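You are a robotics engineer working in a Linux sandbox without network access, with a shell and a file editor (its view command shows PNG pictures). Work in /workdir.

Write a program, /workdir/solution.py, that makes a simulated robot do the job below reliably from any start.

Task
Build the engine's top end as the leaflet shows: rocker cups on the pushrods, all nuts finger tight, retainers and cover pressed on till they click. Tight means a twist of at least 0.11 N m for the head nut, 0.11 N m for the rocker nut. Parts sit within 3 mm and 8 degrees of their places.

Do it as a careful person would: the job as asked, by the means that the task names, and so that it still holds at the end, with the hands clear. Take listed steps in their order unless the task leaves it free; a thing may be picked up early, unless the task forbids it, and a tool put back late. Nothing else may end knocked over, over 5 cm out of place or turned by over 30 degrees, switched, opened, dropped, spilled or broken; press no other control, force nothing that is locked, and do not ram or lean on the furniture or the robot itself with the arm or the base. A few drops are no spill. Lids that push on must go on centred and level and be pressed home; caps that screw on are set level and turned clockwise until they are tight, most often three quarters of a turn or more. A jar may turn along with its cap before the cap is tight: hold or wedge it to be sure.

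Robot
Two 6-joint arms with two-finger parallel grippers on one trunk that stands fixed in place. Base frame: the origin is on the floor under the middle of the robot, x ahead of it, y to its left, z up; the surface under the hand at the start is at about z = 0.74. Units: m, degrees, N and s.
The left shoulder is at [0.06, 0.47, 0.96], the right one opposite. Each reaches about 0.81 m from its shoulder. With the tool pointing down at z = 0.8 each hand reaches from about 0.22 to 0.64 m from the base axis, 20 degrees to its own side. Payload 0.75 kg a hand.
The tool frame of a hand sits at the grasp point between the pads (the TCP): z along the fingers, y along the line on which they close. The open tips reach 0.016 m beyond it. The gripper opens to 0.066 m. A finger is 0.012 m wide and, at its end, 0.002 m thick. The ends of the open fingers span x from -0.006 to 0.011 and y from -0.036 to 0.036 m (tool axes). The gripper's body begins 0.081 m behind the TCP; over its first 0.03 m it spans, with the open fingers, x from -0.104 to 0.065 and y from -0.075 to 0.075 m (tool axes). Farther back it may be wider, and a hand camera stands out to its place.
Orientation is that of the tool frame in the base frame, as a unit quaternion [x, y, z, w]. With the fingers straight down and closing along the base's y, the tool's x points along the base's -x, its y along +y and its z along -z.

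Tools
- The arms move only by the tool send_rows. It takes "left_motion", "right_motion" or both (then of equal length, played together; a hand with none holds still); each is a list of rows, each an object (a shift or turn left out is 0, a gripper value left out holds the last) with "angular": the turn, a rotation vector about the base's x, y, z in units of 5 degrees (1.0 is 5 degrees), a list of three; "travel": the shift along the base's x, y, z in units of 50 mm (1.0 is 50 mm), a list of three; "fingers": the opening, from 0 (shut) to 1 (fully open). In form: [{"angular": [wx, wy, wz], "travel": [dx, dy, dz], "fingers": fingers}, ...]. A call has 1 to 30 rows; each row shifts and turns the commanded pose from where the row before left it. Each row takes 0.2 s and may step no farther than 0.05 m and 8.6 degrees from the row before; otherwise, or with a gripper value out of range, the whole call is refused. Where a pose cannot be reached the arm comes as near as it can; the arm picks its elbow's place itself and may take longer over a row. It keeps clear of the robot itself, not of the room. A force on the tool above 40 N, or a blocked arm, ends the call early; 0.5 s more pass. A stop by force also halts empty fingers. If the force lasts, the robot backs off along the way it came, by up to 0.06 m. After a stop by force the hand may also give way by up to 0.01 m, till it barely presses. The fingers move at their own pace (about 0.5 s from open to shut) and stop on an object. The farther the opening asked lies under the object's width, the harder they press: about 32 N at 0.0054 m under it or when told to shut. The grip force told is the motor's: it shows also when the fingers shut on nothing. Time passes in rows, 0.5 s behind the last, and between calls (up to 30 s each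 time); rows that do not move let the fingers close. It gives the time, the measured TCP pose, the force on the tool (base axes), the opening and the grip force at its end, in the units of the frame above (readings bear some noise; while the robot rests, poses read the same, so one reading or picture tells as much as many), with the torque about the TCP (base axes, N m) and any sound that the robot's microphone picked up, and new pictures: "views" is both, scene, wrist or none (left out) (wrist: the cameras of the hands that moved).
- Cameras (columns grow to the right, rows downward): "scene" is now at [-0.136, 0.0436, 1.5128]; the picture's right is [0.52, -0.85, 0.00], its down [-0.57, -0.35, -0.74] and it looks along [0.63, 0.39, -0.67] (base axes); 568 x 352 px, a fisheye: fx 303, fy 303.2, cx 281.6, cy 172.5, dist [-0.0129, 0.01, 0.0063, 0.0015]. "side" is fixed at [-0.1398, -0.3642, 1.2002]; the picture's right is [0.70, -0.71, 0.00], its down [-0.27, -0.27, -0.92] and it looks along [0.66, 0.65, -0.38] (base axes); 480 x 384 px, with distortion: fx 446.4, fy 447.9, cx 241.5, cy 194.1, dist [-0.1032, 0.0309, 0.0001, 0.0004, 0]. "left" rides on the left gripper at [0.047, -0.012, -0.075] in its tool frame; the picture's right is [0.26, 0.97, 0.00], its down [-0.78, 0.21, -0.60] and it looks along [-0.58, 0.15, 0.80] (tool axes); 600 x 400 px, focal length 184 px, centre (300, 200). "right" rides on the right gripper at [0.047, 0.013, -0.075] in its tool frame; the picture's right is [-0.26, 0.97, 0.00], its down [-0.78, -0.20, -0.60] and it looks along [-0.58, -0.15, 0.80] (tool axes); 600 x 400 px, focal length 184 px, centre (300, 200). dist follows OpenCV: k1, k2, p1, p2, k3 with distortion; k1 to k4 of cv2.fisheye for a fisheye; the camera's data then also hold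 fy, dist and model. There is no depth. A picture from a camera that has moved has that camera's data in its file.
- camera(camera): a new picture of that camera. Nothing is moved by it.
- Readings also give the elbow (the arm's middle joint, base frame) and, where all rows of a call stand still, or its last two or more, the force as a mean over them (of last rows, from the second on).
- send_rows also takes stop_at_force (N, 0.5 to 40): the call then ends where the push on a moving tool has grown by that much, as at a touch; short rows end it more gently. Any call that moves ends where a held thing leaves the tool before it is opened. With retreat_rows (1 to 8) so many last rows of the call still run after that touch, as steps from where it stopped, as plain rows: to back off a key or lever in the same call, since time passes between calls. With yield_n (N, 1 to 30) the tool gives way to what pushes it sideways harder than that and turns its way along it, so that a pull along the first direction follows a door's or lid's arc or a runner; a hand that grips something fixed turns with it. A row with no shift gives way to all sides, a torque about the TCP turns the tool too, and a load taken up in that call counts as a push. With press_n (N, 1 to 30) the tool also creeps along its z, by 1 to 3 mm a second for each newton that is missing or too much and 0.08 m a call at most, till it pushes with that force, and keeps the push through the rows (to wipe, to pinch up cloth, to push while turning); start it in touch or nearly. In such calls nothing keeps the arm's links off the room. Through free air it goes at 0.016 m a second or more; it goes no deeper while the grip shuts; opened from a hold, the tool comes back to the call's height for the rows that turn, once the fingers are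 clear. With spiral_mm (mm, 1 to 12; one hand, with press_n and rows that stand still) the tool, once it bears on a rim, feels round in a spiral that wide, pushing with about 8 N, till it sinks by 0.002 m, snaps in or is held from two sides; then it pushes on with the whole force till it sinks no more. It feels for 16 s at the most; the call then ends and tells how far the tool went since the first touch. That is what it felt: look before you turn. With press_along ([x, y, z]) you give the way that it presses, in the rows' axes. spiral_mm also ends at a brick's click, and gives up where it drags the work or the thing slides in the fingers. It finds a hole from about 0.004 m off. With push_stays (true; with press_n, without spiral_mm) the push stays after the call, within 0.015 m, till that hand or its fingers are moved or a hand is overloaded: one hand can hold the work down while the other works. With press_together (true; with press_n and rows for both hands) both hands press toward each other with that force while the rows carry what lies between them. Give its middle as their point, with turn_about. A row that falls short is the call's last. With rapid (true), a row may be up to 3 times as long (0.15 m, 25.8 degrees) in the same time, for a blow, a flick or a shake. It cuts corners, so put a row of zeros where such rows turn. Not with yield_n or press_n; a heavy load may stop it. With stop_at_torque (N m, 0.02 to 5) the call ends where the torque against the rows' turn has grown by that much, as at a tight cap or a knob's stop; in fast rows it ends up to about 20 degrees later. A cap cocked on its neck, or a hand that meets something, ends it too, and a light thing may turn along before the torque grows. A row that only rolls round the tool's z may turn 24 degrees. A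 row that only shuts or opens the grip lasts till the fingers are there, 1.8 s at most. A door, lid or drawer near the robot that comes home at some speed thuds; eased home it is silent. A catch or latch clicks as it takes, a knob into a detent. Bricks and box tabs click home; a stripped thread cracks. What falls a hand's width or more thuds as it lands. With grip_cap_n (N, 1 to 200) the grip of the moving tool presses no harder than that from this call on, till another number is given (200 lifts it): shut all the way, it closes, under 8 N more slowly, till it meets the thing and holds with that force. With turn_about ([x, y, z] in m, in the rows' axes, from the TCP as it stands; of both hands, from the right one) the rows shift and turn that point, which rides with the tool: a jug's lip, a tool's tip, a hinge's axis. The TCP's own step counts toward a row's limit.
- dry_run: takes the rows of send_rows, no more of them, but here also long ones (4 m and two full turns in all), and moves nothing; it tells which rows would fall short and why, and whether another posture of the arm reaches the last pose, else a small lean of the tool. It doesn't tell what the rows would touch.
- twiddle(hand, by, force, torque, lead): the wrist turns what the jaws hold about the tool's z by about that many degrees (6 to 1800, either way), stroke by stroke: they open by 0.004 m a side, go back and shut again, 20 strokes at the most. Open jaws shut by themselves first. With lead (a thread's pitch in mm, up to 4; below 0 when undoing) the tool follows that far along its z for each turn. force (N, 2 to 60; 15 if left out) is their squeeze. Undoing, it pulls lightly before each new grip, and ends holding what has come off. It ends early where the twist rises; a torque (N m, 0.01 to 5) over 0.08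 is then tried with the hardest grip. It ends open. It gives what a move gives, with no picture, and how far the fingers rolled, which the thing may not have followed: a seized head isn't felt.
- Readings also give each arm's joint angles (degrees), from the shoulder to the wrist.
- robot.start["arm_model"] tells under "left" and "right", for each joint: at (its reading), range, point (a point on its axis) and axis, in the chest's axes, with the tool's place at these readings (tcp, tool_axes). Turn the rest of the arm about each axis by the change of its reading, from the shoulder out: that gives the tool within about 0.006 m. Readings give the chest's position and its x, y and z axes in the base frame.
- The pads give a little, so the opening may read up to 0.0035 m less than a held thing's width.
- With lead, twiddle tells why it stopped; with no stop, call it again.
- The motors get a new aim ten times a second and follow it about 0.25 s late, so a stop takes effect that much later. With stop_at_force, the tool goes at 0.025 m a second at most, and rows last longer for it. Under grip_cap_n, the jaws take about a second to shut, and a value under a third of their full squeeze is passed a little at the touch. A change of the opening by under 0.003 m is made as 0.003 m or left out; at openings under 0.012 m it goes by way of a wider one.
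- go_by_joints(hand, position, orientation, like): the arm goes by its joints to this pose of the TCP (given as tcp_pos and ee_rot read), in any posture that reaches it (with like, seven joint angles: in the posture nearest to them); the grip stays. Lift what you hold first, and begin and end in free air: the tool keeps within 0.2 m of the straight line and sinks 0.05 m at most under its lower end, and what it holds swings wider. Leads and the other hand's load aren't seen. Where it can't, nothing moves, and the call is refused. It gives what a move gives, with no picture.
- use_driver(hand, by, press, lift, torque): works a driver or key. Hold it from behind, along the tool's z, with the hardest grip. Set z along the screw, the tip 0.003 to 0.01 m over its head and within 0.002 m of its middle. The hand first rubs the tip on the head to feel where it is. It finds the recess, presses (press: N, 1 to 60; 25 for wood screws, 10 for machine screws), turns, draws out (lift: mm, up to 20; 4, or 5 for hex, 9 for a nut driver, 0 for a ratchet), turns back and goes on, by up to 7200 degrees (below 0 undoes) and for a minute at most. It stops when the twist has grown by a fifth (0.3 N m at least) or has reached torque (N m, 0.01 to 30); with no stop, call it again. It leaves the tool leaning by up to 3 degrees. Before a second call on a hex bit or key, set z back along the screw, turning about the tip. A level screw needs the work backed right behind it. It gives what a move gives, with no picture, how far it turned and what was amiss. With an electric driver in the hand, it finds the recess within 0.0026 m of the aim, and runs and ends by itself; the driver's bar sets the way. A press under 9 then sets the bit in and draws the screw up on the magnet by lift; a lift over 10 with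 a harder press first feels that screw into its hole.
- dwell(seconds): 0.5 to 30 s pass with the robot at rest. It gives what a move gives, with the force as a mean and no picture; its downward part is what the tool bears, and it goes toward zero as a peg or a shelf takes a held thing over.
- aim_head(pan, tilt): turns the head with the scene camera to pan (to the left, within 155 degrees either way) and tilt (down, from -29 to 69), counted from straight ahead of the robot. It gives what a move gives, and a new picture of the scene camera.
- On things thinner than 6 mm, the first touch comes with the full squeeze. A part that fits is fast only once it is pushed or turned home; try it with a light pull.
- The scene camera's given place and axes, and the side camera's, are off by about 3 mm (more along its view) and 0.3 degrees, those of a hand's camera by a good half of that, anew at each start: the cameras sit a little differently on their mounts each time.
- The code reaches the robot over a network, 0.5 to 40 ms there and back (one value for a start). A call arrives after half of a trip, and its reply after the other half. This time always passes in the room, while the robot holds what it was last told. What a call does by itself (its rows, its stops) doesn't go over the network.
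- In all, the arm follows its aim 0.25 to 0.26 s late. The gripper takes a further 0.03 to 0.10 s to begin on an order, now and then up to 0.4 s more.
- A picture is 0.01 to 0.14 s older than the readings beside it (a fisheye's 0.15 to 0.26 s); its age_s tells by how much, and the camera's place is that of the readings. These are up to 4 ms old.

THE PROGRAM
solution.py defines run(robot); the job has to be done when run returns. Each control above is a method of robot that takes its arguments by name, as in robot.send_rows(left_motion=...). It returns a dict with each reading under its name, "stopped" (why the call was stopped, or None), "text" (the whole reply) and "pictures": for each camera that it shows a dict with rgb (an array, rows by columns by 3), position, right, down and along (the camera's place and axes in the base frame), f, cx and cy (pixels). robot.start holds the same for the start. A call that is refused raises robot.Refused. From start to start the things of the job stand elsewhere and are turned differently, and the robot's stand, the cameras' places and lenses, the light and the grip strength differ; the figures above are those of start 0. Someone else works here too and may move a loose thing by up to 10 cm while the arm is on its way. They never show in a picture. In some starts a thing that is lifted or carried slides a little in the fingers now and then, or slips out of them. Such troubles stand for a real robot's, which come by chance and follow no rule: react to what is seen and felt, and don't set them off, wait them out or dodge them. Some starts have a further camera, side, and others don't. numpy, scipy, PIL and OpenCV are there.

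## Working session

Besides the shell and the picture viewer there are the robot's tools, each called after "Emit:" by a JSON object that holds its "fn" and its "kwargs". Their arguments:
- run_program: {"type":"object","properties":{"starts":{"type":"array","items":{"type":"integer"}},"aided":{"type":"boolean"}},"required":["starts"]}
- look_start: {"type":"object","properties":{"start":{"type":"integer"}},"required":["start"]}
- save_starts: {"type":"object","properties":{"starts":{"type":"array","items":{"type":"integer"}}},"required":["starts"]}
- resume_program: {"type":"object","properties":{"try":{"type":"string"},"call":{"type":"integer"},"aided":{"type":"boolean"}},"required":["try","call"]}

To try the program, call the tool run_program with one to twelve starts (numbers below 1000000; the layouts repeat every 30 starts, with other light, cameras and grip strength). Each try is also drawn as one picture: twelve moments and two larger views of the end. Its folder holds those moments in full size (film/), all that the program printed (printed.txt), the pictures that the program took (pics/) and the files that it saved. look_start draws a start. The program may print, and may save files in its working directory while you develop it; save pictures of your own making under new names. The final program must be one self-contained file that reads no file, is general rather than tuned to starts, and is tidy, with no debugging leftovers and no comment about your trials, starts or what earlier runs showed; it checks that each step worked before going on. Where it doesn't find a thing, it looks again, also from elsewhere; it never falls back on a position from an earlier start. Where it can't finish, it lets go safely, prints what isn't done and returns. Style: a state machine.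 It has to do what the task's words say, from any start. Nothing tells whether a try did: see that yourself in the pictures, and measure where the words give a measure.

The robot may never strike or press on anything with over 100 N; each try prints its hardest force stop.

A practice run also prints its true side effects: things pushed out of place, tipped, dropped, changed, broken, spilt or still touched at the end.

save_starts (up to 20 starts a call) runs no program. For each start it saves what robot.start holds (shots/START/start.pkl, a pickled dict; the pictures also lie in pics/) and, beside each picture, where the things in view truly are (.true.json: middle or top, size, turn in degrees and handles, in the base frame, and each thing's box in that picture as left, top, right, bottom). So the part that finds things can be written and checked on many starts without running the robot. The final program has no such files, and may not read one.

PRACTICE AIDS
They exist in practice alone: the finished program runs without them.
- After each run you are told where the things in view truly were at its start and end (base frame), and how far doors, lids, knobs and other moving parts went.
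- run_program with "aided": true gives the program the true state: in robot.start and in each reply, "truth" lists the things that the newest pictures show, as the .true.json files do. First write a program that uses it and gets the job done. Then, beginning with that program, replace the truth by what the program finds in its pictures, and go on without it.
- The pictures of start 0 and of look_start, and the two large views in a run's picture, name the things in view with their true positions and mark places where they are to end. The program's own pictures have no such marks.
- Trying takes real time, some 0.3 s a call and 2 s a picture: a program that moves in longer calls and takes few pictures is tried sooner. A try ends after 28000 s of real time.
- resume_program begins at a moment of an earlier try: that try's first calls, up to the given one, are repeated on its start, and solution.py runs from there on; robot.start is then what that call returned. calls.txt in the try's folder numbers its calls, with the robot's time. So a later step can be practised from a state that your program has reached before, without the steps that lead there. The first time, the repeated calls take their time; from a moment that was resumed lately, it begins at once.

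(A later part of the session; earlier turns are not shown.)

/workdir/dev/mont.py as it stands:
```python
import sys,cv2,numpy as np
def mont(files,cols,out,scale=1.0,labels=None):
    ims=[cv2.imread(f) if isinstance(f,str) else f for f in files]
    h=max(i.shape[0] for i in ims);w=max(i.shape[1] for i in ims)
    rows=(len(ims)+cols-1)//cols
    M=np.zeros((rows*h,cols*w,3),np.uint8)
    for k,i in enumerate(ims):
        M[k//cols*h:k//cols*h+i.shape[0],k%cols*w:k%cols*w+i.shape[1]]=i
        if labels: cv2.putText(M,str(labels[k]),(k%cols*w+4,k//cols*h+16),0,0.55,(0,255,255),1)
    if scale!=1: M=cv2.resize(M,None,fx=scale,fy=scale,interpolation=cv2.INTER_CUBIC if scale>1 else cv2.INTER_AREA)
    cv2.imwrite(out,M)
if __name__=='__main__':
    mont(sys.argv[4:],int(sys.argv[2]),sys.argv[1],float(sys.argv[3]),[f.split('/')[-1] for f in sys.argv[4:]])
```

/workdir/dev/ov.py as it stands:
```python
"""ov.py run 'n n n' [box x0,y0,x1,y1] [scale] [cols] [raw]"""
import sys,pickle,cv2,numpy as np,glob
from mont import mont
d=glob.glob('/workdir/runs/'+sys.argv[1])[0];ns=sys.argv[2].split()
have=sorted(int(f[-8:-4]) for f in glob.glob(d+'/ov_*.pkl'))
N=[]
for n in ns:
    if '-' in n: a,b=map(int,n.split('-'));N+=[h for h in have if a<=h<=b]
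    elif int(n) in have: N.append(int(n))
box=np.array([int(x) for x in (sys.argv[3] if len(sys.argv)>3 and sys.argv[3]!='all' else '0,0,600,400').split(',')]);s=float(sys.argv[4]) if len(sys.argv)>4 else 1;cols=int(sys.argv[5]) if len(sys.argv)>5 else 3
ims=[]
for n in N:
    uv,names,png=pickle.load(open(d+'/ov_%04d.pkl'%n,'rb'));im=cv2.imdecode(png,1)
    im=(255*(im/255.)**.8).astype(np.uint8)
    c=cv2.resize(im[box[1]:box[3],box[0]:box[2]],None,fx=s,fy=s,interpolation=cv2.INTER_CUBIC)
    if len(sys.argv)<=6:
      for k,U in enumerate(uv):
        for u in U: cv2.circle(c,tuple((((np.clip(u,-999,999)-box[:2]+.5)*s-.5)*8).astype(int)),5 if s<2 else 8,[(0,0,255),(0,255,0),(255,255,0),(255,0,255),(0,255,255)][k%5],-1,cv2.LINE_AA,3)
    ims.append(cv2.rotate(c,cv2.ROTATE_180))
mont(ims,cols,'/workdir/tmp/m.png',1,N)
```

```bash
cd /workdir; sed -n 556,682p runs/046_start76/log.txt | cut -c1-210 | sed 's/ F\[[^]]*\] gap/ g/; s/enginebl[^ ]* //; s/ \+/ /g' | cut -c1-190
```

```text
== 387 carry pushrod left 6 tries 0 cpu 97
 389 t918 travel err [-0.2 0.4 -2.4] [ 0.5 0. -0. ] g 4.8/33N block:0.63 tray:0.59 head:0.58 pushrod:0.79 held [53.4 -0.1 88.1] 31 OFF [-0.6 -0.6 92.9] [ -0.4 -0. -109.9]
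== 389 insert pushrod left 6 tries 0 cpu 98
 390 t920 line err [ 0.6 -0.7 -1.1] [-0.2 -0. 0.4] g 4.8/33N block:0.63 tray:0.58 head:0.59 pushrod:0.78 held [53.2 0.2 90.6] 31 OFF [ 1.5 0.1 79.9] [ 0.4 -0.6 -109.5]
 391 t922 line err [ 0.5 1. -1.7] [-0.6 0.2 0.7] g 4.8/33N block:0.61 tray:0.57 head:0.61 pushrod:0.77 held [53.2 0.3 91.8] 30 OFF [ 0.3 -0.3 79.3] [ 0.5 -1. -109.2]
 392 t923 line err [ 0.3 0.4 -1.2] [ 0. -0.1 0.4] g 4.8/33N block:0.62 tray:0.59 head:0.58 pushrod:0.76 held [53.1 0.4 92.9] 30 OFF [-0.1 -0.1 80.1] [ 0.1 -0.3 -109.6]
 393 t925 line err [-0.1 0.8 -1.2] [-0.2 0.1 0.4] g 4.8/33N block:0.61 tray:0.58 head:0.60 pushrod:0.74 held [53.2 0.5 93.9] 30 OFF [-0.2 -0.7 80.2] [ 0.2 -0.6 -109.6]
 394 t926 line err [-0.2 0.9 -0.3] [-0.4 0.2 0.3] g 4.8/33N block:0.61 tray:0.58 head:0.60 pushrod:0.76 held [53.2 0.6 94.6] 29 OFF [-0. -0.8 81.2] [ 0.3 -0.8 -109.6]
 395 t928 line err [ 0.8 1. -0.3] [0.1 0.1 0.2] g 4.8/33N block:0.60 tray:0.57 head:0.60 pushrod:0.73 held [53.2 0.6 95.2] 29 OFF [-1. 0.5 76.3] [ -0.1 -0.2 -109.8]
 396 t930 line err [ 0.8 0.5 -0.7] [-0. -0. 0.1] g 4.8/33N block:0.61 tray:0.58 head:0.59 pushrod:0.73 held [53.2 0.7 95.9] 29 OFF [-0.3 0.6 75.9] [ 0.1 -0.2 -109.8]
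 397 t931 line err [ 1. -0.2 3.3] [-0.1 -0.1 0. ] g 4.8/33N block:0.62 tray:0.58 head:0.59 pushrod:0.72 held [53.2 0.7 96.4] 29 OFF [ 0.6 1. 75.3] [ 0.2 -0.2 -109.9]
 398 t933 line err [1.4 1.2 0.4] [-0. 0.3 0.2] g 4.8/33N block:0.60 tray:0.56 head:0.60 pushrod:0.81 held [53.2 0.7 96.6] 29 OFF [-1.1 0.8 71.9] [ -0.1 -0.4 -109.8]
 399 t935 line err [1.1 0.2 0.7] [-0. -0.2 0.4] g 4.8/33N block:0.62 tray:0.57 head:0.59 pushrod:0.80 held [53.3 0.8 97.1] 29 OFF [-0. 1.2 68.7] [ 0.2 -0. -109.6]
 400 t937 line err [0.7 0.1 2.1] [-0.1 0.1 0.4] g 4.8/33N block:0.61 tray:0.57 head:0.59 pushrod:0.84 held [53.3 0.8 97.8] 28 OFF [ 0.2 0.3 66.7] [ 0.1 -0.4 -109.6]
 401 t938 line err [ 0.5 -0.2 3.4] [-0.4 -0.1 0.7] g 4.8/33N block:0.61 tray:0.56 head:0.60 pushrod:0.82 held [53.3 0.8 97.8] 28 OFF [ 0.7 0.6 66.6] [ 0.4 -0.1 -109.3]
 402 t942 line err [-0.6 -0. 1.8] [-0.1 -0.1 0.1] g 4.8/33N block:0.63 tray:0.60 head:0.61 pushrod:0.83 held [53.5 0.8 98. ] 28 OFF [ 0.1 -0.3 96.7] [ 0.2 0.1 -109.9]
 403 t944 line err [1. 0.9 0.7] [-0.2 -0.2 0.3] g 4.8/33N block:0.64 tray:0.59 head:0.58 pushrod:0.78 held [53.6 0.8 99.3] 28 OFF [-0.4 1. 82.2] [ 0.3 -0.2 -109.7]
 404 t946 line err [ 1.1 0.3 -1.1] [-0.3 0.2 0.5] g 4.8/34N block:0.63 tray:0.58 head:0.59 pushrod:0.77 held [ 53.6 0.9 100.3] 28 OFF [ 0.5 0.4 75.2] [ 0.2 -0.7 -109.4]
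 405 t948 line err [ 0.7 1.1 -0.9] [-0.4 0.3 0.6] g 4.8/33N block:0.62 tray:0.58 head:0.61 pushrod:0.77 held [ 53.6 0.9 100.4] 28 OFF [-0.4 0.1 76.2] [ 0.2 -0.6 -109.4]
 406 t949 line err [0.9 0.3 0.6] [-0.4 0.6 0.5] g 4.8/33N block:0.62 tray:0.58 head:0.60 pushrod:0.75 held [ 53.6 0.9 100.4] 28 OFF [ 0.3 -0.3 73.2] [ -0.1 -0.9 -109.5]
 407 t951 line err [0.8 1.8 1. ] [-0.4 0.5 0.9] g 4.8/33N block:0.61 tray:0.57 head:0.60 pushrod:0.81 held [ 53.6 0.9 100.4] 28 OFF [-1.2 -0. 70.6] [ 0.1 -0.7 -109.1]
 408 t953 line err [1.6 1.4 2.2] [-0.5 0.4 0.9] g 4.8/33N block:0.61 tray:0.57 head:0.60 pushrod:0.83 held [ 53.6 1. 100.4] 28 OFF [-0.6 0.9 69.2] [ 0.2 -0.7 -109. ]
 409 t955 line err [ 0.6 -1. -0.2] [0.3 0.4 0.2] g 4.8/33N block:0.61 tray:0.57 head:0.58 pushrod:0.83 held [ 53.6 1. 100.4] 28 OFF [ 0.5 -0.2 65.5] [ -0.5 -0.2 -109.8]
 410 t957 line err [-1.1 -0.2 10.6] [-0.4 -0.8 0.2] g 4.8/33N block:0.61 tray:0.58 head:0.59 pushrod:0.83 held [ 53.6 0.9 100.4] 28 OFF [ 0.8 0.3 64.2] [ 0.8 0.5 -109.8]
 SLIP [ 1.6 0. -0.5] [ 0.5 -3.6 -0.3] [-4.8 -1.2 2.6]
 411 t959 line err [ 1.2 -0.9 12.1] [-0.7 -0.4 0.6] g 4.8/33N block:0.59 tray:0.57 head:0.59 pushrod:0.86 held [ 48.7 -0.3 103.1] 24 OFF [ 4.4 -3.2 64.2] [ 0.4 -4.4 -109.3]
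 412 t962 line err [-0.6 -2.8 20.8] [-0.8 -1.8 0.3] g 4.8/33N block:0.63 tray:0.60 head:0.60 pushrod:0.84 held [ 47.7 -0.4 103.5] 23 OFF [ 4.6 1.8 63.5] [ 1.9 0.6 -109.7]
 413 t965 line err [-0.6 -4.4 20. ] [-0.9 -1.5 0.8] g 4.8/33N block:0.63 tray:0.60 head:0.58 pushrod:0.84 held [ 47.4 -0.5 103.7] 23 OFF [ 5.9 1.6 62.6] [ 1.8 0.6 -109.2]
 414 t968 line err [ 0.5 -2.8 18.7] [-1.1 -1.7 0.5] g 4.8/33N block:0.61 tray:0.59 head:0.60 pushrod:0.88 held [ 47.1 -0.5 103.8] 23 OFF [ 4.8 3.2 61.3] [ 2.2 0.7 -109.5]
 415 t970 line err [ 1. -3.5 18.4] [-0.9 -1.4 0.4] g 4.8/33N block:0.64 tray:0.59 head:0.60 pushrod:0.91 held [ 47. -0.4 103.9] 23 OFF [ 5.1 3.4 61. ] [ 1.9 0.7 -109.6]
 416 t973 line err [ 1.2 -3.3 18.2] [-1. -1.5 0.6] g 4.8/34N block:0.61 tray:0.59 head:0.59 pushrod:0.88 held [ 47. -0.3 103.9] 23 OFF [ 5. 3.9 60.9] [ 2. 0.8 -109.4]
 SLIP [-2.5 0.2 1.9] [-0.4 5.8 0.7] [ 7.8 1.6 -3.3]
 417 t975 line err [ 0.9 -1. 4. ] [-0.5 -0.7 -0.2] g 4.8/33N block:0.61 tray:0.59 head:0.59 pushrod:0.81 held [ 53.2 1.4 101.4] 28 OFF [-0.7 8.5 60.8] [ 1.6 6.1 -110.5]
 418 t978 line err [ 0.3 -3.4 17.1] [-1. -1.7 0.4] g 4.8/33N block:0.59 tray:0.56 head:0.59 pushrod:0.87 held [ 53.4 1.3 101.3] 28 OFF [ 4.9 3.4 59.8] [ 2. 0.9 -109.6]
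 419 t980 line err [ 1.2 -3.2 17.3] [-1. -1.5 0.2] g 4.8/32N block:0.60 tray:0.57 head:0.59 pushrod:0.86 held [ 53.7 1.2 101.2] 28 OFF [ 4.5 4.1 59.9] [ 1.9 0.9 -109.8]
 420 t983 line err [ 0.6 -2.9 16.9] [-1.6 -0.7 0.7] g 4.8/33N block:0.59 tray:0.56 head:0.59 pushrod:0.74 held [ 53.8 1.3 101. ] 28 OFF [ 5.5 2.1 59.5] [ 2.1 -0.3 -109.3]
 421 t986 line err [-1. -6.5 16.1] [-1.1 -1. 0.4] g 4.8/33N block:0.61 tray:0.58 head:0.58 pushrod:0.85 held [ 54.6 1.2 100.6] 28 OFF [ 7.7 1.4 58.7] [ 1.6 0.6 -109.6]
 422 t988 line err [-0.9 -5.6 15.9] [-1. -1.1 -0. ] g 4.8/33N block:0.63 tray:0.58 head:0.58 pushrod:0.81 held [ 54.8 1.2 100.4] 28 OFF [ 7.1 1.5 58.6] [ 1.7 0.6 -110. ]
 SLIP [-0.2 -0.2 0.1] [-0.5 3.5 0.2] [ 5.8 0.9 -3.4]
 423 t990 line err [-0.8 -0.6 4.3] [-1.3 -0.6 0.2] g 4.8/33N block:0.61 tray:0.57 head:0.60 pushrod:0.83 held [60.7 2.1 96.9] 32 OFF [-0.6 6.1 59.1] [ 2.1 3.7 -109.7]
 424 t993 line err [-0.8 -2.5 15.4] [-0.9 -1.3 0.1] g 4.8/33N block:0.62 tray:0.59 head:0.60 pushrod:0.78 held [61.9 1.8 96.2] 32 OFF [ 3. 2.5 58.1] [ 1.5 1.4 -109.9]
 425 t995 line err [ 0.5 -2.4 15.5] [-1. -1.2 0.6] g 4.8/33N block:0.61 tray:0.58 head:0.57 pushrod:0.78 held [62.3 1.6 96. ] 33 OFF [ 3.5 2.9 58. ] [ 1.6 0.7 -109.4]
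 426 t998 line err [ 0.6 -3.5 15.1] [-0.5 -1. 0.5] g 4.8/33N block:0.61 tray:0.58 head:0.59 pushrod:0.79 held [62.9 1.4 95.6] 33 OFF [ 3.7 2.9 57.7] [ 1.1 1. -109.4]
 427 t1000 line err [-0.1 -2.8 14.9] [-1.4 -0.9 0.2] g 4.8/33N block:0.64 tray:0.58 head:0.58 pushrod:0.81 held [63.6 1.3 95.1] 33 OFF [ 4.6 2.1 57.4] [ 1.9 0.2 -109.7]
 428 t1003 line err [-0.3 -4.1 14.4] [-0.9 -0.9 0.1] g 4.8/33N block:0.61 tray:0.58 head:0.58 pushrod:0.79 held [64.1 1.2 94.7] 33 OFF [ 5.3 1.7 56.9] [ 1.4 0.4 -109.9]
 429 t1004 line err [ 0.4 -1.7 4.2] [-1. -0.7 0.2] g 4.8/33N block:0.64 tray:0.58 head:0.58 pushrod:0.53 held [64. 1.3 94.7] 33 OFF [ 3.6 1.6 57.2] [ 1.5 -0.2 -109.8]
 430 t1007 line err [-1.5 -5.7 13.2] [-1. -0.3 0.2] g 4.8/33N block:0.64 tray:0.58 head:0.58 pushrod:0.68 held [65.9 1.4 98.2] 33 OFF [ 7.7 -1.1 51.7] [ 1.3 -1. -109.8]
 SLIP [-0.7 -0.2 0.9] [-0.1 7.9 -0.2] [12.3 -0.3 -9.1]
 431 t1009 line err [-1.4 -5.3 9.1] [-1.1 0.1 0.4] g 4.8/33N block:0.62 tray:0.58 head:0.59 pushrod:0.89 held [78.3 1.2 88.9] 41 OFF [-2.6 10.4 52.4] [ 0.5 8.6 -109.3]
 SLIP [ 3.4 -0.2 2.2] [-0.6 5.9 0.3] [12. 1.1 -6.3]
 432 t1011 line err [-0.4 -1.8 8.7] [-0.8 -0.9 -0.2] g 4.8/33N block:0.64 tray:0.57 head:0.59 pushrod:0.86 held [90.4 2.2 82.4] 47 OFF [-3.9 12.7 48.3] [ 1.9 7.3 -110. ]
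 433 t1013 line err [ 0.5 -0.2 5.1] [-0.3 -0.7 -0.3] g 4.8/33N block:0.57 tray:0.57 head:0.61 pushrod:0.76 held [91.6 2.3 81. ] 47 OFF [-0.2 3.4 47.9] [ 0.8 1.4 -110.3]
 434 t1015 line err [-0.2 -1.2 4.8] [-0.1 -0.9 -0.4] g 4.8/33N block:0.56 tray:0.58 head:0.62 pushrod:0.76 held [92.7 2.1 80. ] 48 OFF [ 0.4 2.8 47.3] [ 0.6 1.6 -110.4]
 435 t1016 line err [ 0.2 -0.5 3.8] [-0.4 -0.9 0.2] g 4.8/33N block:0.58 tray:0.58 head:0.60 pushrod:0.74 held [93.5 2. 79.1] 49 OFF [ 0.4 2.9 47.2] [ 0.9 1.2 -109.8]
 >> 436 the left tool went since the first touch: [-0.0005, -0.0056, -0.0107] | stopped in row 10 (left hand): it sank and bears again, or is held from two sides; the commanded pose is now t
 SLIP [ 4.7 -0.2 2.4] [ 0. 11.6 -0.4] [ 18.7 -1. -18.1]
 438 t1025 look g 4.8/33N block:0.56 tray:0.57 head:0.57 pushrod:0.84 held [112.5 1. 60.5] 60 
 SLIP [-5.2 -0.5 0.4] [-1.8 -5.4 2.2] [-11.6 5.8 10.7]
 439 t1027 line err [-6. -8.3 3.2] [ 3.1 -4.1 -1.1] g 4.8/33N block:0.53 tray:0.62 head:0.53 pushrod:0.72 held [100.9 6.9 71.2] 55 
 SLIP [ 2.9 0. -4.7] [ -1.2 -10.8 1.7] [-12.5 4.4 12.7]
 440 t1030 line err [-1.3 4.2 1.9] [-2.3 -1. 1.5] g 4.8/33N block:0.61 tray:0.54 head:0.44 pushrod:0.74 held [88.1 11.4 84.6] 44 
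 441 t1032 line err [0.7 0.4 0.5] [-0.2 -0.2 -0. ] g 4.8/33N block:0.56 tray:0.54 head:0.53 pushrod:0.63 held [88.4 11.4 84.8] 44 OFF [-0.2 1.1 12. ] [ 0.3 0.3 -110. ]
 442 t1035 line err [ 1. -0.7 1.7] [ 0.2 -0.2 0.5] g 4.8/33N block:0.55 tray:0.55 head:0.44 pushrod:0.59 held [88.4 11.3 85. ] 45 OFF [0.2 1.2 1.6] [ -0.1 0.4 -109.5]
 443 t1036 line err [ 0.6 -0.9 1.3] [ 0.2 -0.2 0.5] g 4.8/33N block:0.55 tray:0.54 head:0.46 pushrod:0.69 held [88.5 11.4 85. ] 45 OFF [0.3 0.9 0.2] [ -0.1 0.5 -109.6]
== 443 release pushrod left 6 tries 0 cpu 121
 444 t1038 fingers g 14.6/0N 
 445 t1039 line err [-0.2 -0.8 0.3] [ 0.5 -0.4 -0.3] g 14.6/0N block:0.55 tray:0.56 head:0.55 pushrod:0.27 OFF [0.3 0.9 0.2] [ -0.1 0.5 -109.6]
== 445 check pushrod left 6 tries 0 cpu 122
 447 t1048 travel err [-0.7 -1.8 0.8] [-0.1 -0. -0.3] g 14.6/0N block:0.62 tray:0.61 head:0.61 pushrod:0.32 OFF [0.3 0.9 0.2] [ -0.1 0.5 -109.6]
== 447 search pushrod left 6 tries 0 cpu 123
 448 t1050 travel err [ 0.9 -1.1 0.7] [-0.2 -0.4 0.1] g 14.6/0N block:0.59 tray:0.61 head:0.60 pushrod:0.25 OFF [0. 0. 0.] [ -0. -0. -110.]
 449 t1052 travel err [-0.6 0.5 -1. ] [ 0.1 -0. -0.2] g 66.0/0N block:0.59 tray:0.54 head:0.67 
 found 0.15 [609.6 411.2 742.9] [89.5 11.9 11.9] lean 90 0s
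 450 t1057 travel err [-0.8 0.4 -0.1] [ 0.1 -0.2 -0.3] g 66.0/0N block:0.70 head:0.63 
 found 0.42 [623.5 361. 742.9] [ 6. 124.6 124.4] lean 90 1s
 451 t1062 travel err [-1.5 1.5 0.2] [ 0.3 0.4 -0. ] g 66.0/0N block:0.76 head:0.61 pushrod:0.52 
 found 0.56 [622.9 343.7 742.9] [ 6.5 124.2 124.2] lean 90 1s
== 451 approach pushrod left 6 tries 1 cpu 126
 453 t1078 travel err [ 1. -0.4 0.5] [-0.3 -0.1 0.1] g 17.2/0N pushrod:0.67 
 SideGrip yaw 0 tilt -12 rake 0 [ 15. 60. 43. -10. 80. -76.] [635.1 452.6 743.3] [ -6.9 -124. 123.9]
== 453 grasp pushrod left 6 tries 1 cpu 131
 454 t1080 line err [ 0.2 -0.1 0.9] [-0.5 -0.1 0.3] g 17.2/0N pushrod:0.57 
 455 t1082 line err [ 0.3 -0.2 1.9] [-0.5 -0.1 0.2] g 17.2/1N pushrod:0.50 
 456 t1083 line err [ 0.7 -0.2 1.9] [-0.5 -0.2 0.1] g 17.4/2N pushrod:0.53 
 457 t1084 line err [ 0.6 -0.1 1.9] [-0.5 -0.2 0.1] g 17.4/1N pushrod:0.51 
 458 t1085 fingers g 4.8/33N 
== 458 lift pushrod left 6 tries 1 cpu 132
 459 t1088 line err [0.4 0.2 1.6] [ 0.2 -0.2 0.1] g 4.8/34N block:0.75 tray:0.20 pushrod:0.48 held [95.2 0.7 32.9] 80 
== 459 regrip pushrod left 6 tries 1 cpu 132
 spot tool lean 10 part lean 90 settles [436.5 522.4 742.9] [-87.8 23.3 -23.7] 3s
 SLIP [3.6 0. 5. ] [ -0.5 -21. 2.1] [-14.5 3.6 36.8]
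 461 t1102 travel err [ 0.2 0.4 -0.8] [ 0.1 -0.2 -0.2] g 4.8/33N pushrod:0.82 held [78.7 4.6 72.4] 57 
 SLIP [-0.9 -1.8 5.5] [-0.4 0. 0.6] [-0.9 -0.5 5.4]
 462 t1104 line err [0.8 0.1 1.3] [ 0.2 -0. -0. ] g 4.8/33N pushrod:0.66 held [77.9 4.1 77.4] 57 
 463 t1106 line err [-0.1 0. -0.1] [ 0.2 0.2 -0. ] g 4.8/34N pushrod:0.66 held [78. 4. 77.1] 57 
 464 t1107 fingers g 11.6/0N 
 465 t1109 line err [ 0.3 -0.3 -0.3] [-0.1 -0.1 0.3] g 11.6/0N 
 466 t1110 line err [0.7 0.5 0.2] [ 0. -0.2 -0. ] g 11.6/0N pushrod:0.63 
 467 t1113 travel err [1.2 0.1 1.6] [-0. -0.2 0.1] g 66.0/0N pushrod:0.68 
 found 0.74 [436. 522.6 743.6] [ 30.2 110.9 109.4] lean 91 1s
== 467 approach pushrod left 6 tries 2 cpu 137
 468 t1118 travel err [-0.6 -0.3 -0.6] [ 0.2 0.1 -0.1] g 16.8/0N pushrod:0.66 
 SideGrip yaw 0 tilt -36 rake 0 [-26. 50. 72. 21. 90. 31.] [437.3 521.7 744.1] [ 28.9 112.3 110.2]
== 468 grasp pushrod left 6 tries 2 cpu 139
 469 t1119 line err [-0.6 0.9 -0.7] [-0. 0.2 0.3] g 16.8/0N pushrod:0.69 
 470 t1121 line err [-0.8 1.1 1.9] [-0.4 0.2 0.3] g 16.4/0N pushrod:0.64 
 471 t1122 line err [-1. 0.9 1.9] [-0.4 0.2 0.4] g 16.4/0N pushrod:0.67 
 472 t1124 line err [-1. 0.9 1.9] [-0.3 0.2 0.4] g 16.4/0N pushrod:0.66 
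 473 t1124 fingers g 4.8/33N 
== 473 lift pushrod left 6 tries 2 cpu 139
 474 t1128 line err [0.3 1.7 0.9] [ 0.1 -0. 0.2] g 4.8/33N pushrod:0.75 held [55.7 0.4 53.8] 56 
== 474 carry pushrod left 6 tries 2 cpu 139
 476 t1141 travel err [-0.1 0.8 -0.4] [ 0.3 -0. -0.3] g 4.8/33N block:0.50 tray:0.53 head:0.59 pushrod:0.81 held [55.7 0.3 54.1] 55 OFF [-0.9 -0.2 94.7] [ 0. 0.2 59.4]
== 476 insert pushrod left 6 tries 2 cpu 141
 477 t1143 line err [-0.6 0.8 2.2] [ 0.2 -0.2 -0.2] g 4.8/33N block:0.52 tray:0.52 head:0.57 pushrod:0.86 held [55.8 0.5 57.7] 53 OFF [ 0.1 -0.9 83.2] [-0.7 -0.5 59.8]
 478 t1145 line err [0.9 1.5 0.3] [-0.5 0.6 0.5] g 4.8/33N block:0.56 tray:0.52 head:0.56 pushrod:0.68 held [55.8 0.6 58.5] 52 OFF [-0.4 -0. 77. ] [-1.2 -0.4 60.5]
 479 t1146 line err [-0.2 -0.3 -0.5] [0.3 0.4 0.4] g 4.8/33N block:0.56 tray:0.52 head:0.54 pushrod:0.73 held [55.9 0.6 58.8] 52 OFF [ 0.1 -0.8 72.7] [-0.4 0.4 60.4]
 480 t1148 line err [ 0.5 -0.6 0.5] [-0.3 0.3 0.1] g 4.8/33N block:0.55 tray:0.51 head:0.54 pushrod:0.72 held [55.9 0.6 59. ] 52 OFF [ 1.2 0. 69.6] [-0.6 -0.2 60.2]
 481 t1150 line err [ 0.9 -0.4 1.8] [-0.6 0.6 0.3] g 4.8/32N block:0.52 tray:0.53 head:0.52 pushrod:0.77 held [55.9 0.6 59. ] 52 OFF [ 1.1 0.2 67.9] [-0.8 -0.2 60.3]
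 482 t1151 line err [ 0.9 -0.6 0.8] [-0.3 0.7 0.8] g 4.8/33N block:0.50 tray:0.52 head:0.48 pushrod:0.76 held [55.9 0.6 58.9] 52 OFF [ 0.9 0.1 65.2] [-0.8 0. 60.8]
 483 t1153 line err [-0.4 -0.3 0.7] [-0.2 0.4 0.1] g 4.8/33N block:0.49 tray:0.53 head:0.46 pushrod:0.75 held [55.9 0.6 59. ] 52 OFF [ 0.6 -0.9 53.8] [-0.5 0. 60.1]
 484 t1155 line err [ 0.2 -0.4 0.4] [-0.1 0.4 0.3] g 4.8/33N block:0.57 tray:0.53 head:0.45 pushrod:0.80 held [55.9 0.6 59. ] 52 OFF [ 0.6 -0.4 45.6] [-0.5 0.1 60.3]
== 484 release pushrod left 6 tries 2 cpu 144
 485 t1156 fingers g 14.6/0N 
 486 t1159 line err [-0.6 0.7 -0.4] [0.3 0.1 0.3] g 14.6/0N block:0.49 tray:0.54 head:0.61 pushrod:0.39 OFF [ 0.6 -0.4 45.6] [-0.5 0.1 60.3]
== 486 check pushrod left 6 tries 2 cpu 144
== 486 next pushrod left 5 tries 2 cpu 144
```

```bash
cd /workdir/dev; python3 ov.py 046_start76 "386-386 389-389 394-394 401-401 402-402 409-409" all 0.7 3 | tail -3; cat ../src/f_world.py
```

```text
# ------------------------------------------------------------------ where things are, and where the hand truly is

OFFSETS, SAGS, DRIFT, FLANGE, MOUNT = (slice(6 * i, 6 * i + 6) for i in range(5))
DRIFT_SIZE = np.radians([0.08, 0.08, 0.1, 0.2, 0.2, 0.25])
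HAND = "hand"
SEEN = 0.42


class Thing:
    def __init__(self, kind, pose, parent, slot):
        self.kind = kind
        self.pose = pose          # in its parent's frame
        self.parent = parent      # a thing, HAND, or None for the room
        self.slot = slot          # of its pose's error in the filter
        self.watched = False      # fitted by itself, not as a piece of its parent
        self.shape = kind.shape
        self.support = None       # in the newest picture; None if it was hardly in view
        self.least = SEEN         # the support at which it counts as seen


def is_seen(thing):
    return (thing.support or 0.0) > thing.least


class World:
    """A Kalman filter over the errors of the arm's readings, the camera's mount and the poses of all things."""

    def __init__(self, chain, start):
        self.chain = chain
        tool = frame(np.array(start["left_tcp_pos"]) * 1000, Rotation.from_quat(start["left_ee_rot"]).as_matrix())
        self.mount = inverse(tool) @ Picture(start["pictures"]["left"]).pose
        self.flange = np.eye(4)
        self.errors = np.zeros(18)
        self.spread = np.diag(np.r_[np.radians([1.2, 0.6, 0.8, 3.5, 2.5, 2.5]), np.radians([0.01, 0.3, 0.3, 0.6, 0.6, 0.01]), DRIFT_SIZE,
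                                    0.5, 0.5, 0.5, np.radians([0.3, 0.3, 0.3]), 1, 1, 3, np.radians([0.12, 0.12, 0.12])] ** 2)
        self.things = []
        self.q = chain.rest
        self.shunned = []    # poses of the tool that have led to trouble

    def angle_errors(self, q):
        return self.errors[OFFSETS] + self.errors[SAGS] * self.chain.loads(q) + self.errors[DRIFT]

    def true_angles(self, q):
        return q + self.angle_errors(q)

    def tool(self, q=None):
        return self.chain.pose(self.true_angles(self.q if q is None else q)) @ self.flange

    def solve(self, pose, q=None):
        """The joint readings at which the tool truly has this pose, or None if there are none."""
        wanted = pose @ inverse(self.flange)
        if norm(wanted[:3, 3] - WRIST * wanted[:3, 2] - self.chain.shoulder) > REACH + 7:
            return None
        q = self.chain.seed(wanted) if q is None else self.true_angles(q)
        for _ in range(20):
            reached, motions = self.chain.forward(q)
            step = np.linalg.solve(motions, difference(wanted, reached))
            q = q + step * min(1.0, 0.4 / (abs(step).max() + 1e-12))
            if abs(step).max() < 1e-4:
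                q = q - self.angle_errors(q - self.angle_errors(q))
                inside = (q > self.chain.limits[:, 0] + 0.1).all() and (q < self.chain.limits[:, 1] - 0.1).all()
                return q if inside and q[2] > 18 * DEG else None
        return None

    def brought(self, q, point, place):
        """The joint readings at which a point of the tool is at a place, with the wrist's joints as they are in q."""
        q = q.copy()
        for _ in range(6):
            pose, motions = self.chain.forward(self.true_angles(q))
            reached = carry(pose @ self.flange, point)
            if norm(place - reached) < 0.02:
                break
            slope = motions[:3, :3] + np.cross(motions[3:, :3].T, reached - pose[:3, 3]).T
            q[:3] += np.clip(np.linalg.solve(slope.T @ slope + 25 * np.eye(3), slope.T @ (place - reached)), -0.2, 0.2)
            q[2] = max(q[2], 17 * DEG)
        return q if norm(place - reached) < 3 else None

    def shuns(self, pose):
        return any(norm(change[:2]) < 15 and norm(change[3:]) < 14 * DEG for change in (difference(pose, other) for other in self.shunned))

    def wrist_bend(self, pose):
        """The wrist is hard to steer where it is nearly straight."""
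        q = self.solve(pose)
        return 0.0 if q is None else q[4]

    def arm_is_at(self, q):
        """The part of the arm's error that no model explains fades as the arm moves on, and new error grows."""
        keep = np.ones(len(self.spread))
        keep[DRIFT] = math.exp(-norm((q - self.q) * (1, 1, 1, 0.6, 0.6, 0.4)) / (30 * DEG) - 0.004)
        self.errors[DRIFT] *= keep[DRIFT]
        self.spread *= np.outer(keep, keep)
        self.spread[DRIFT, DRIFT] += np.diag((1 - keep[DRIFT] ** 2) * DRIFT_SIZE ** 2)
        self.q = q

    def add(self, kind, pose, parent=None):
        size = len(self.spread)
        self.spread = np.pad(self.spread, (0, 6))
        self.things.append(Thing(kind, pose, parent, slice(size, size + 6)))
        return self.things[-1]

    def loosen(self, thing, motions):
        self.spread[thing.slot, thing.slot] += motions @ motions.T

    def put(self, thing, parent, pose, motions):
        """Forgets where a thing was."""
        thing.parent, thing.pose = parent, pose
        self.spread[thing.slot, :] = self.spread[:, thing.slot] = 0
        self.loosen(thing, motions)

    def pose(self, thing):
        if thing is None:
            return np.eye(4)
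        return self.tool() if thing == HAND else self.pose(thing.parent) @ thing.pose

    def slopes(self, thing):
        """How each unknown of the filter moves a thing (base frame, about its origin)."""
        if thing is None:
            return np.zeros((6, len(self.spread)))
        if thing != HAND:
            slopes = self.slopes(thing.parent)
            slopes[:, thing.slot] += adjoint(self.pose(thing))
            return slopes
        pose, motions = self.chain.forward(self.true_angles(self.q))
        slopes = self.slopes(None)
        slopes[:, OFFSETS] = slopes[:, DRIFT] = adjoint(frame(pose[:3, 3])) @ motions
        slopes[:, SAGS] = slopes[:, OFFSETS] * self.chain.loads(self.q)
        slopes[:, FLANGE] = adjoint(pose @ self.flange)
        return slopes

    def hand_over(self, thing, parent):
        """From now on the thing goes with another parent."""
        pose = self.pose(thing)
        change = np.eye(len(self.spread))
        change[thing.slot] = adjoint(inverse(pose)) @ (self.slopes(thing) - self.slopes(parent))
        self.spread = change @ self.spread @ change.T
        thing.parent, thing.pose = parent, inverse(self.pose(parent)) @ pose

    def turn_over(self, thing):
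        """Takes the other end of a thing whose ends are alike for its top."""
        change = np.eye(len(self.spread))
        change[thing.slot, thing.slot] = adjoint(thing.kind.over_end)
        thing.pose, self.spread = thing.pose @ thing.kind.over_end, change @ self.spread @ change.T

    def lay(self, thing, pose):
        """A loose thing has been found at pose; a long one may be propped up at one end."""
        give = 3 if thing.kind is PUSHROD and carry(pose, thing.kind.middle)[2] > TABLE + 5 else 1
        self.put(thing, None, pose, slack((1.5, 1.5, give), (give, give, 4), frame(thing.kind.middle, pose[:3, :3].T)))

    def correct(self, change):
        self.errors += change[:18]
        self.flange, self.mount = moved(self.flange, change[FLANGE]), moved(self.mount, change[MOUNT])
        for thing in self.things:
            thing.pose = moved(thing.pose, change[thing.slot])

    def tell(self, slopes, misses, sigmas):
        """Takes in what is known without a picture: slopes times the unknowns should come to misses."""
        gain = self.spread @ slopes.T @ np.linalg.inv(slopes @ self.spread @ slopes.T + np.diag(np.square(sigmas)))
        self.correct(gain @ misses)
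        self.spread -= gain @ slopes @ self.spread

    def family(self, thing):
        """The shape of a thing with all that is fitted along with it."""
        shape = Shape().add(thing.shape)
        for child in self.things:
            if child.parent is thing and not child.watched:
                shape.add(self.family(child), child.pose)
        return shape

    def camera(self):
        return self.tool() @ self.mount

    def observe(self, picture, thing, shape, screens=(), least=0.45, blur=(0.12, 0.06), count=4):
        """Fits a thing in a picture of the hand's camera, and learns from it if the picture bears it out."""
        pose, camera = self.pose(thing), self.camera()
        slopes = self.slopes(thing) - self.slopes(HAND)
        slopes[:, MOUNT] -= adjoint(camera)
        slopes = adjoint(inverse(pose)) @ slopes
        floor = slack(*blur, inverse(pose) @ self.tool()) if thing is None else slack(*blur)
        motions = np.linalg.cholesky(slopes @ self.spread @ slopes.T + floor @ floor.T)
        fit = picture.fit(shape, inverse(camera) @ pose, motions, screens, count)
        if fit.support > least:
            gain = self.spread @ slopes.T @ np.linalg.inv(motions).T
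            self.correct(gain @ fit.offset)
            self.spread -= gain @ (np.eye(6) - fit.spread) @ gain.T
            self.spread = (self.spread + self.spread.T) / 2
        return fit

    def mask_fingers(self, picture, gap):
        for points in both_sides(FINGER, gap) + both_sides(KNUCKLE, gap):
            picture.cover(carry(inverse(self.mount), points), 1)

    def screens(self, thing, shapes):
        back = inverse(self.camera())
        return [(shape, back @ self.pose(other)) for other, shape in shapes.items() if other is not thing]

    def shapes(self):
        return {thing: self.family(thing) for thing in self.things if thing.watched}

    def length_in_view(self, picture, thing, shapes, tool):
        """How much of a thing's outline the hand's camera would see from this pose of the tool, in pixels."""
        def in_camera(other):
            carried = other.parent == HAND
            return inverse(self.mount) @ other.pose if carried else inverse(tool @ self.mount) @ self.pose(other)

        screens = [(shape, in_camera(other)) for other, shape in shapes.items() if other is not thing]
        return np.minimum(picture.outline(shapes[thing], in_camera(thing), screens)[2], 4).sum()

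    def allow_slip(self, picture, thing, shapes):
        """A part may slide down between the pads or, more rarely, swing round in them; the picture tells whether it has."""
        guess, screens = inverse(self.mount) @ thing.pose, self.screens(thing, shapes)
        pivot = inverse(thing.pose) @ flat(3, 0, 10)
        slide = slack((0.2, 0.2, 2.5), 0.3, frame(axes=self.pose(thing)[:3, :3].T))
        swing = slack((3, 0.3, 3), (1, 7, 1), pivot)
        stay, angles = picture.fit(thing.shape, guess, slack(0.3, 0.5), screens, 0), np.radians([0, -20, 20, -40, 40])
        if stay.support > 0.35:
            picture, angles = picture.without(screens, (thing.shape, guess)), [0.0]
            stay = picture.fit(thing.shape, guess, slack(0.3, 0.5), screens, 0)
        trials = [(guess @ pivot @ frame(axes=spin((0, angle, 0))) @ inverse(pivot), swing, 0.22) for angle in angles]
        bar, ways = stay.evidence, None
        for start, motions, margin in [(guess, slide, 0.13)] + trials:
            fit = picture.fit(thing.shape, start, motions, screens, 6)
            gain = fit.evidence - margin * max(stay.length, 60)
            if fit.support > 0.36 + margin and gain > bar:
                thing.pose, ways, bar = self.mount @ fit.pose, motions, gain
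        if ways is not None:
            self.loosen(thing, ways / 4)
        self.loosen(thing, slide / 10)

    def reconsider(self, picture, thing, pose, motions, margin):
        """Takes a thing to be at another pose, if the picture bears that out better by margin."""
        fit = picture.fit(thing.shape, inverse(self.camera()) @ pose, motions, self.screens(thing, self.shapes()))
        if fit.length < 25 or fit.support < max(0.45, (thing.support or 0) + margin):
            return False
        self.put(thing, thing.parent, inverse(self.pose(thing.parent)) @ self.camera() @ fit.pose, motions / 2)
        thing.support = fit.support
        return True

    def sight_rod(self, picture, thing):
        """A pushrod swings easily between the pads, and only its ends show by how much."""
        self.loosen(thing, np.c_[slack((0, 0, 2), 0), slack((0.4, 0.2, 0), (0.5, 5, 0), inverse(thing.pose) @ flat(3, 0, 7))])
        return self.observe(picture, thing, ROD_ENDS, self.screens(thing, self.shapes()), count=10)

    def study(self, picture, gap):
        """Fits all watched things in a picture of the hand's camera, the best seen first."""
        self.mask_fingers(picture, gap)
        shapes = self.shapes()
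        lengths = {thing: self.length_in_view(picture, thing, shapes, self.tool()) for thing in shapes}
        for thing in sorted(shapes, key=lambda t: -lengths[t]):
            thing.support = None
            if lengths[thing] > (150 if thing.kind.tints else 25):
                if thing.parent == HAND:
                    self.allow_slip(picture, thing, shapes)
                thing.support = self.observe(picture, thing, shapes[thing], self.screens(thing, shapes), thing.least + 0.03).support

    def pinch(self, thing, spot):
        """The shutting pads draw a spot of a part to their middle and square the part up."""
        self.hand_over(thing, HAND)
        kind, thing.least = thing.kind, SEEN
        self.loosen(thing, slack((0.4, 5, 0.4), (5, 1.0, 5 if kind.period or lean(self.pose(thing)) > 1 else 0.1), frame(spot, thing.pose[:3, :3].T)))
        for _ in range(2):
            closing, ways = thing.pose[1, :3], [UP]
            if abs(closing[2]) > 0.7:
                ways = list(np.eye(3)[:2])
            elif kind.closings:
                ways.append(np.cross(UP, min((spin(c * DEG * UP)[:, 0] for c in kind.closings), key=lambda v: v @ closing)))
            slopes = np.zeros((1 + len(ways), len(self.spread)))
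            slopes[:, thing.slot] = [np.r_[closing, np.cross(spot, closing)]] + [np.r_[0, 0, 0, np.cross(way, closing)] for way in ways]
            misses = [-carry(thing.pose, spot)[1]] + [-closing @ way for way in ways]
            self.tell(slopes, np.array(misses), [0.25] + [0.7 * DEG] * len(ways))
```

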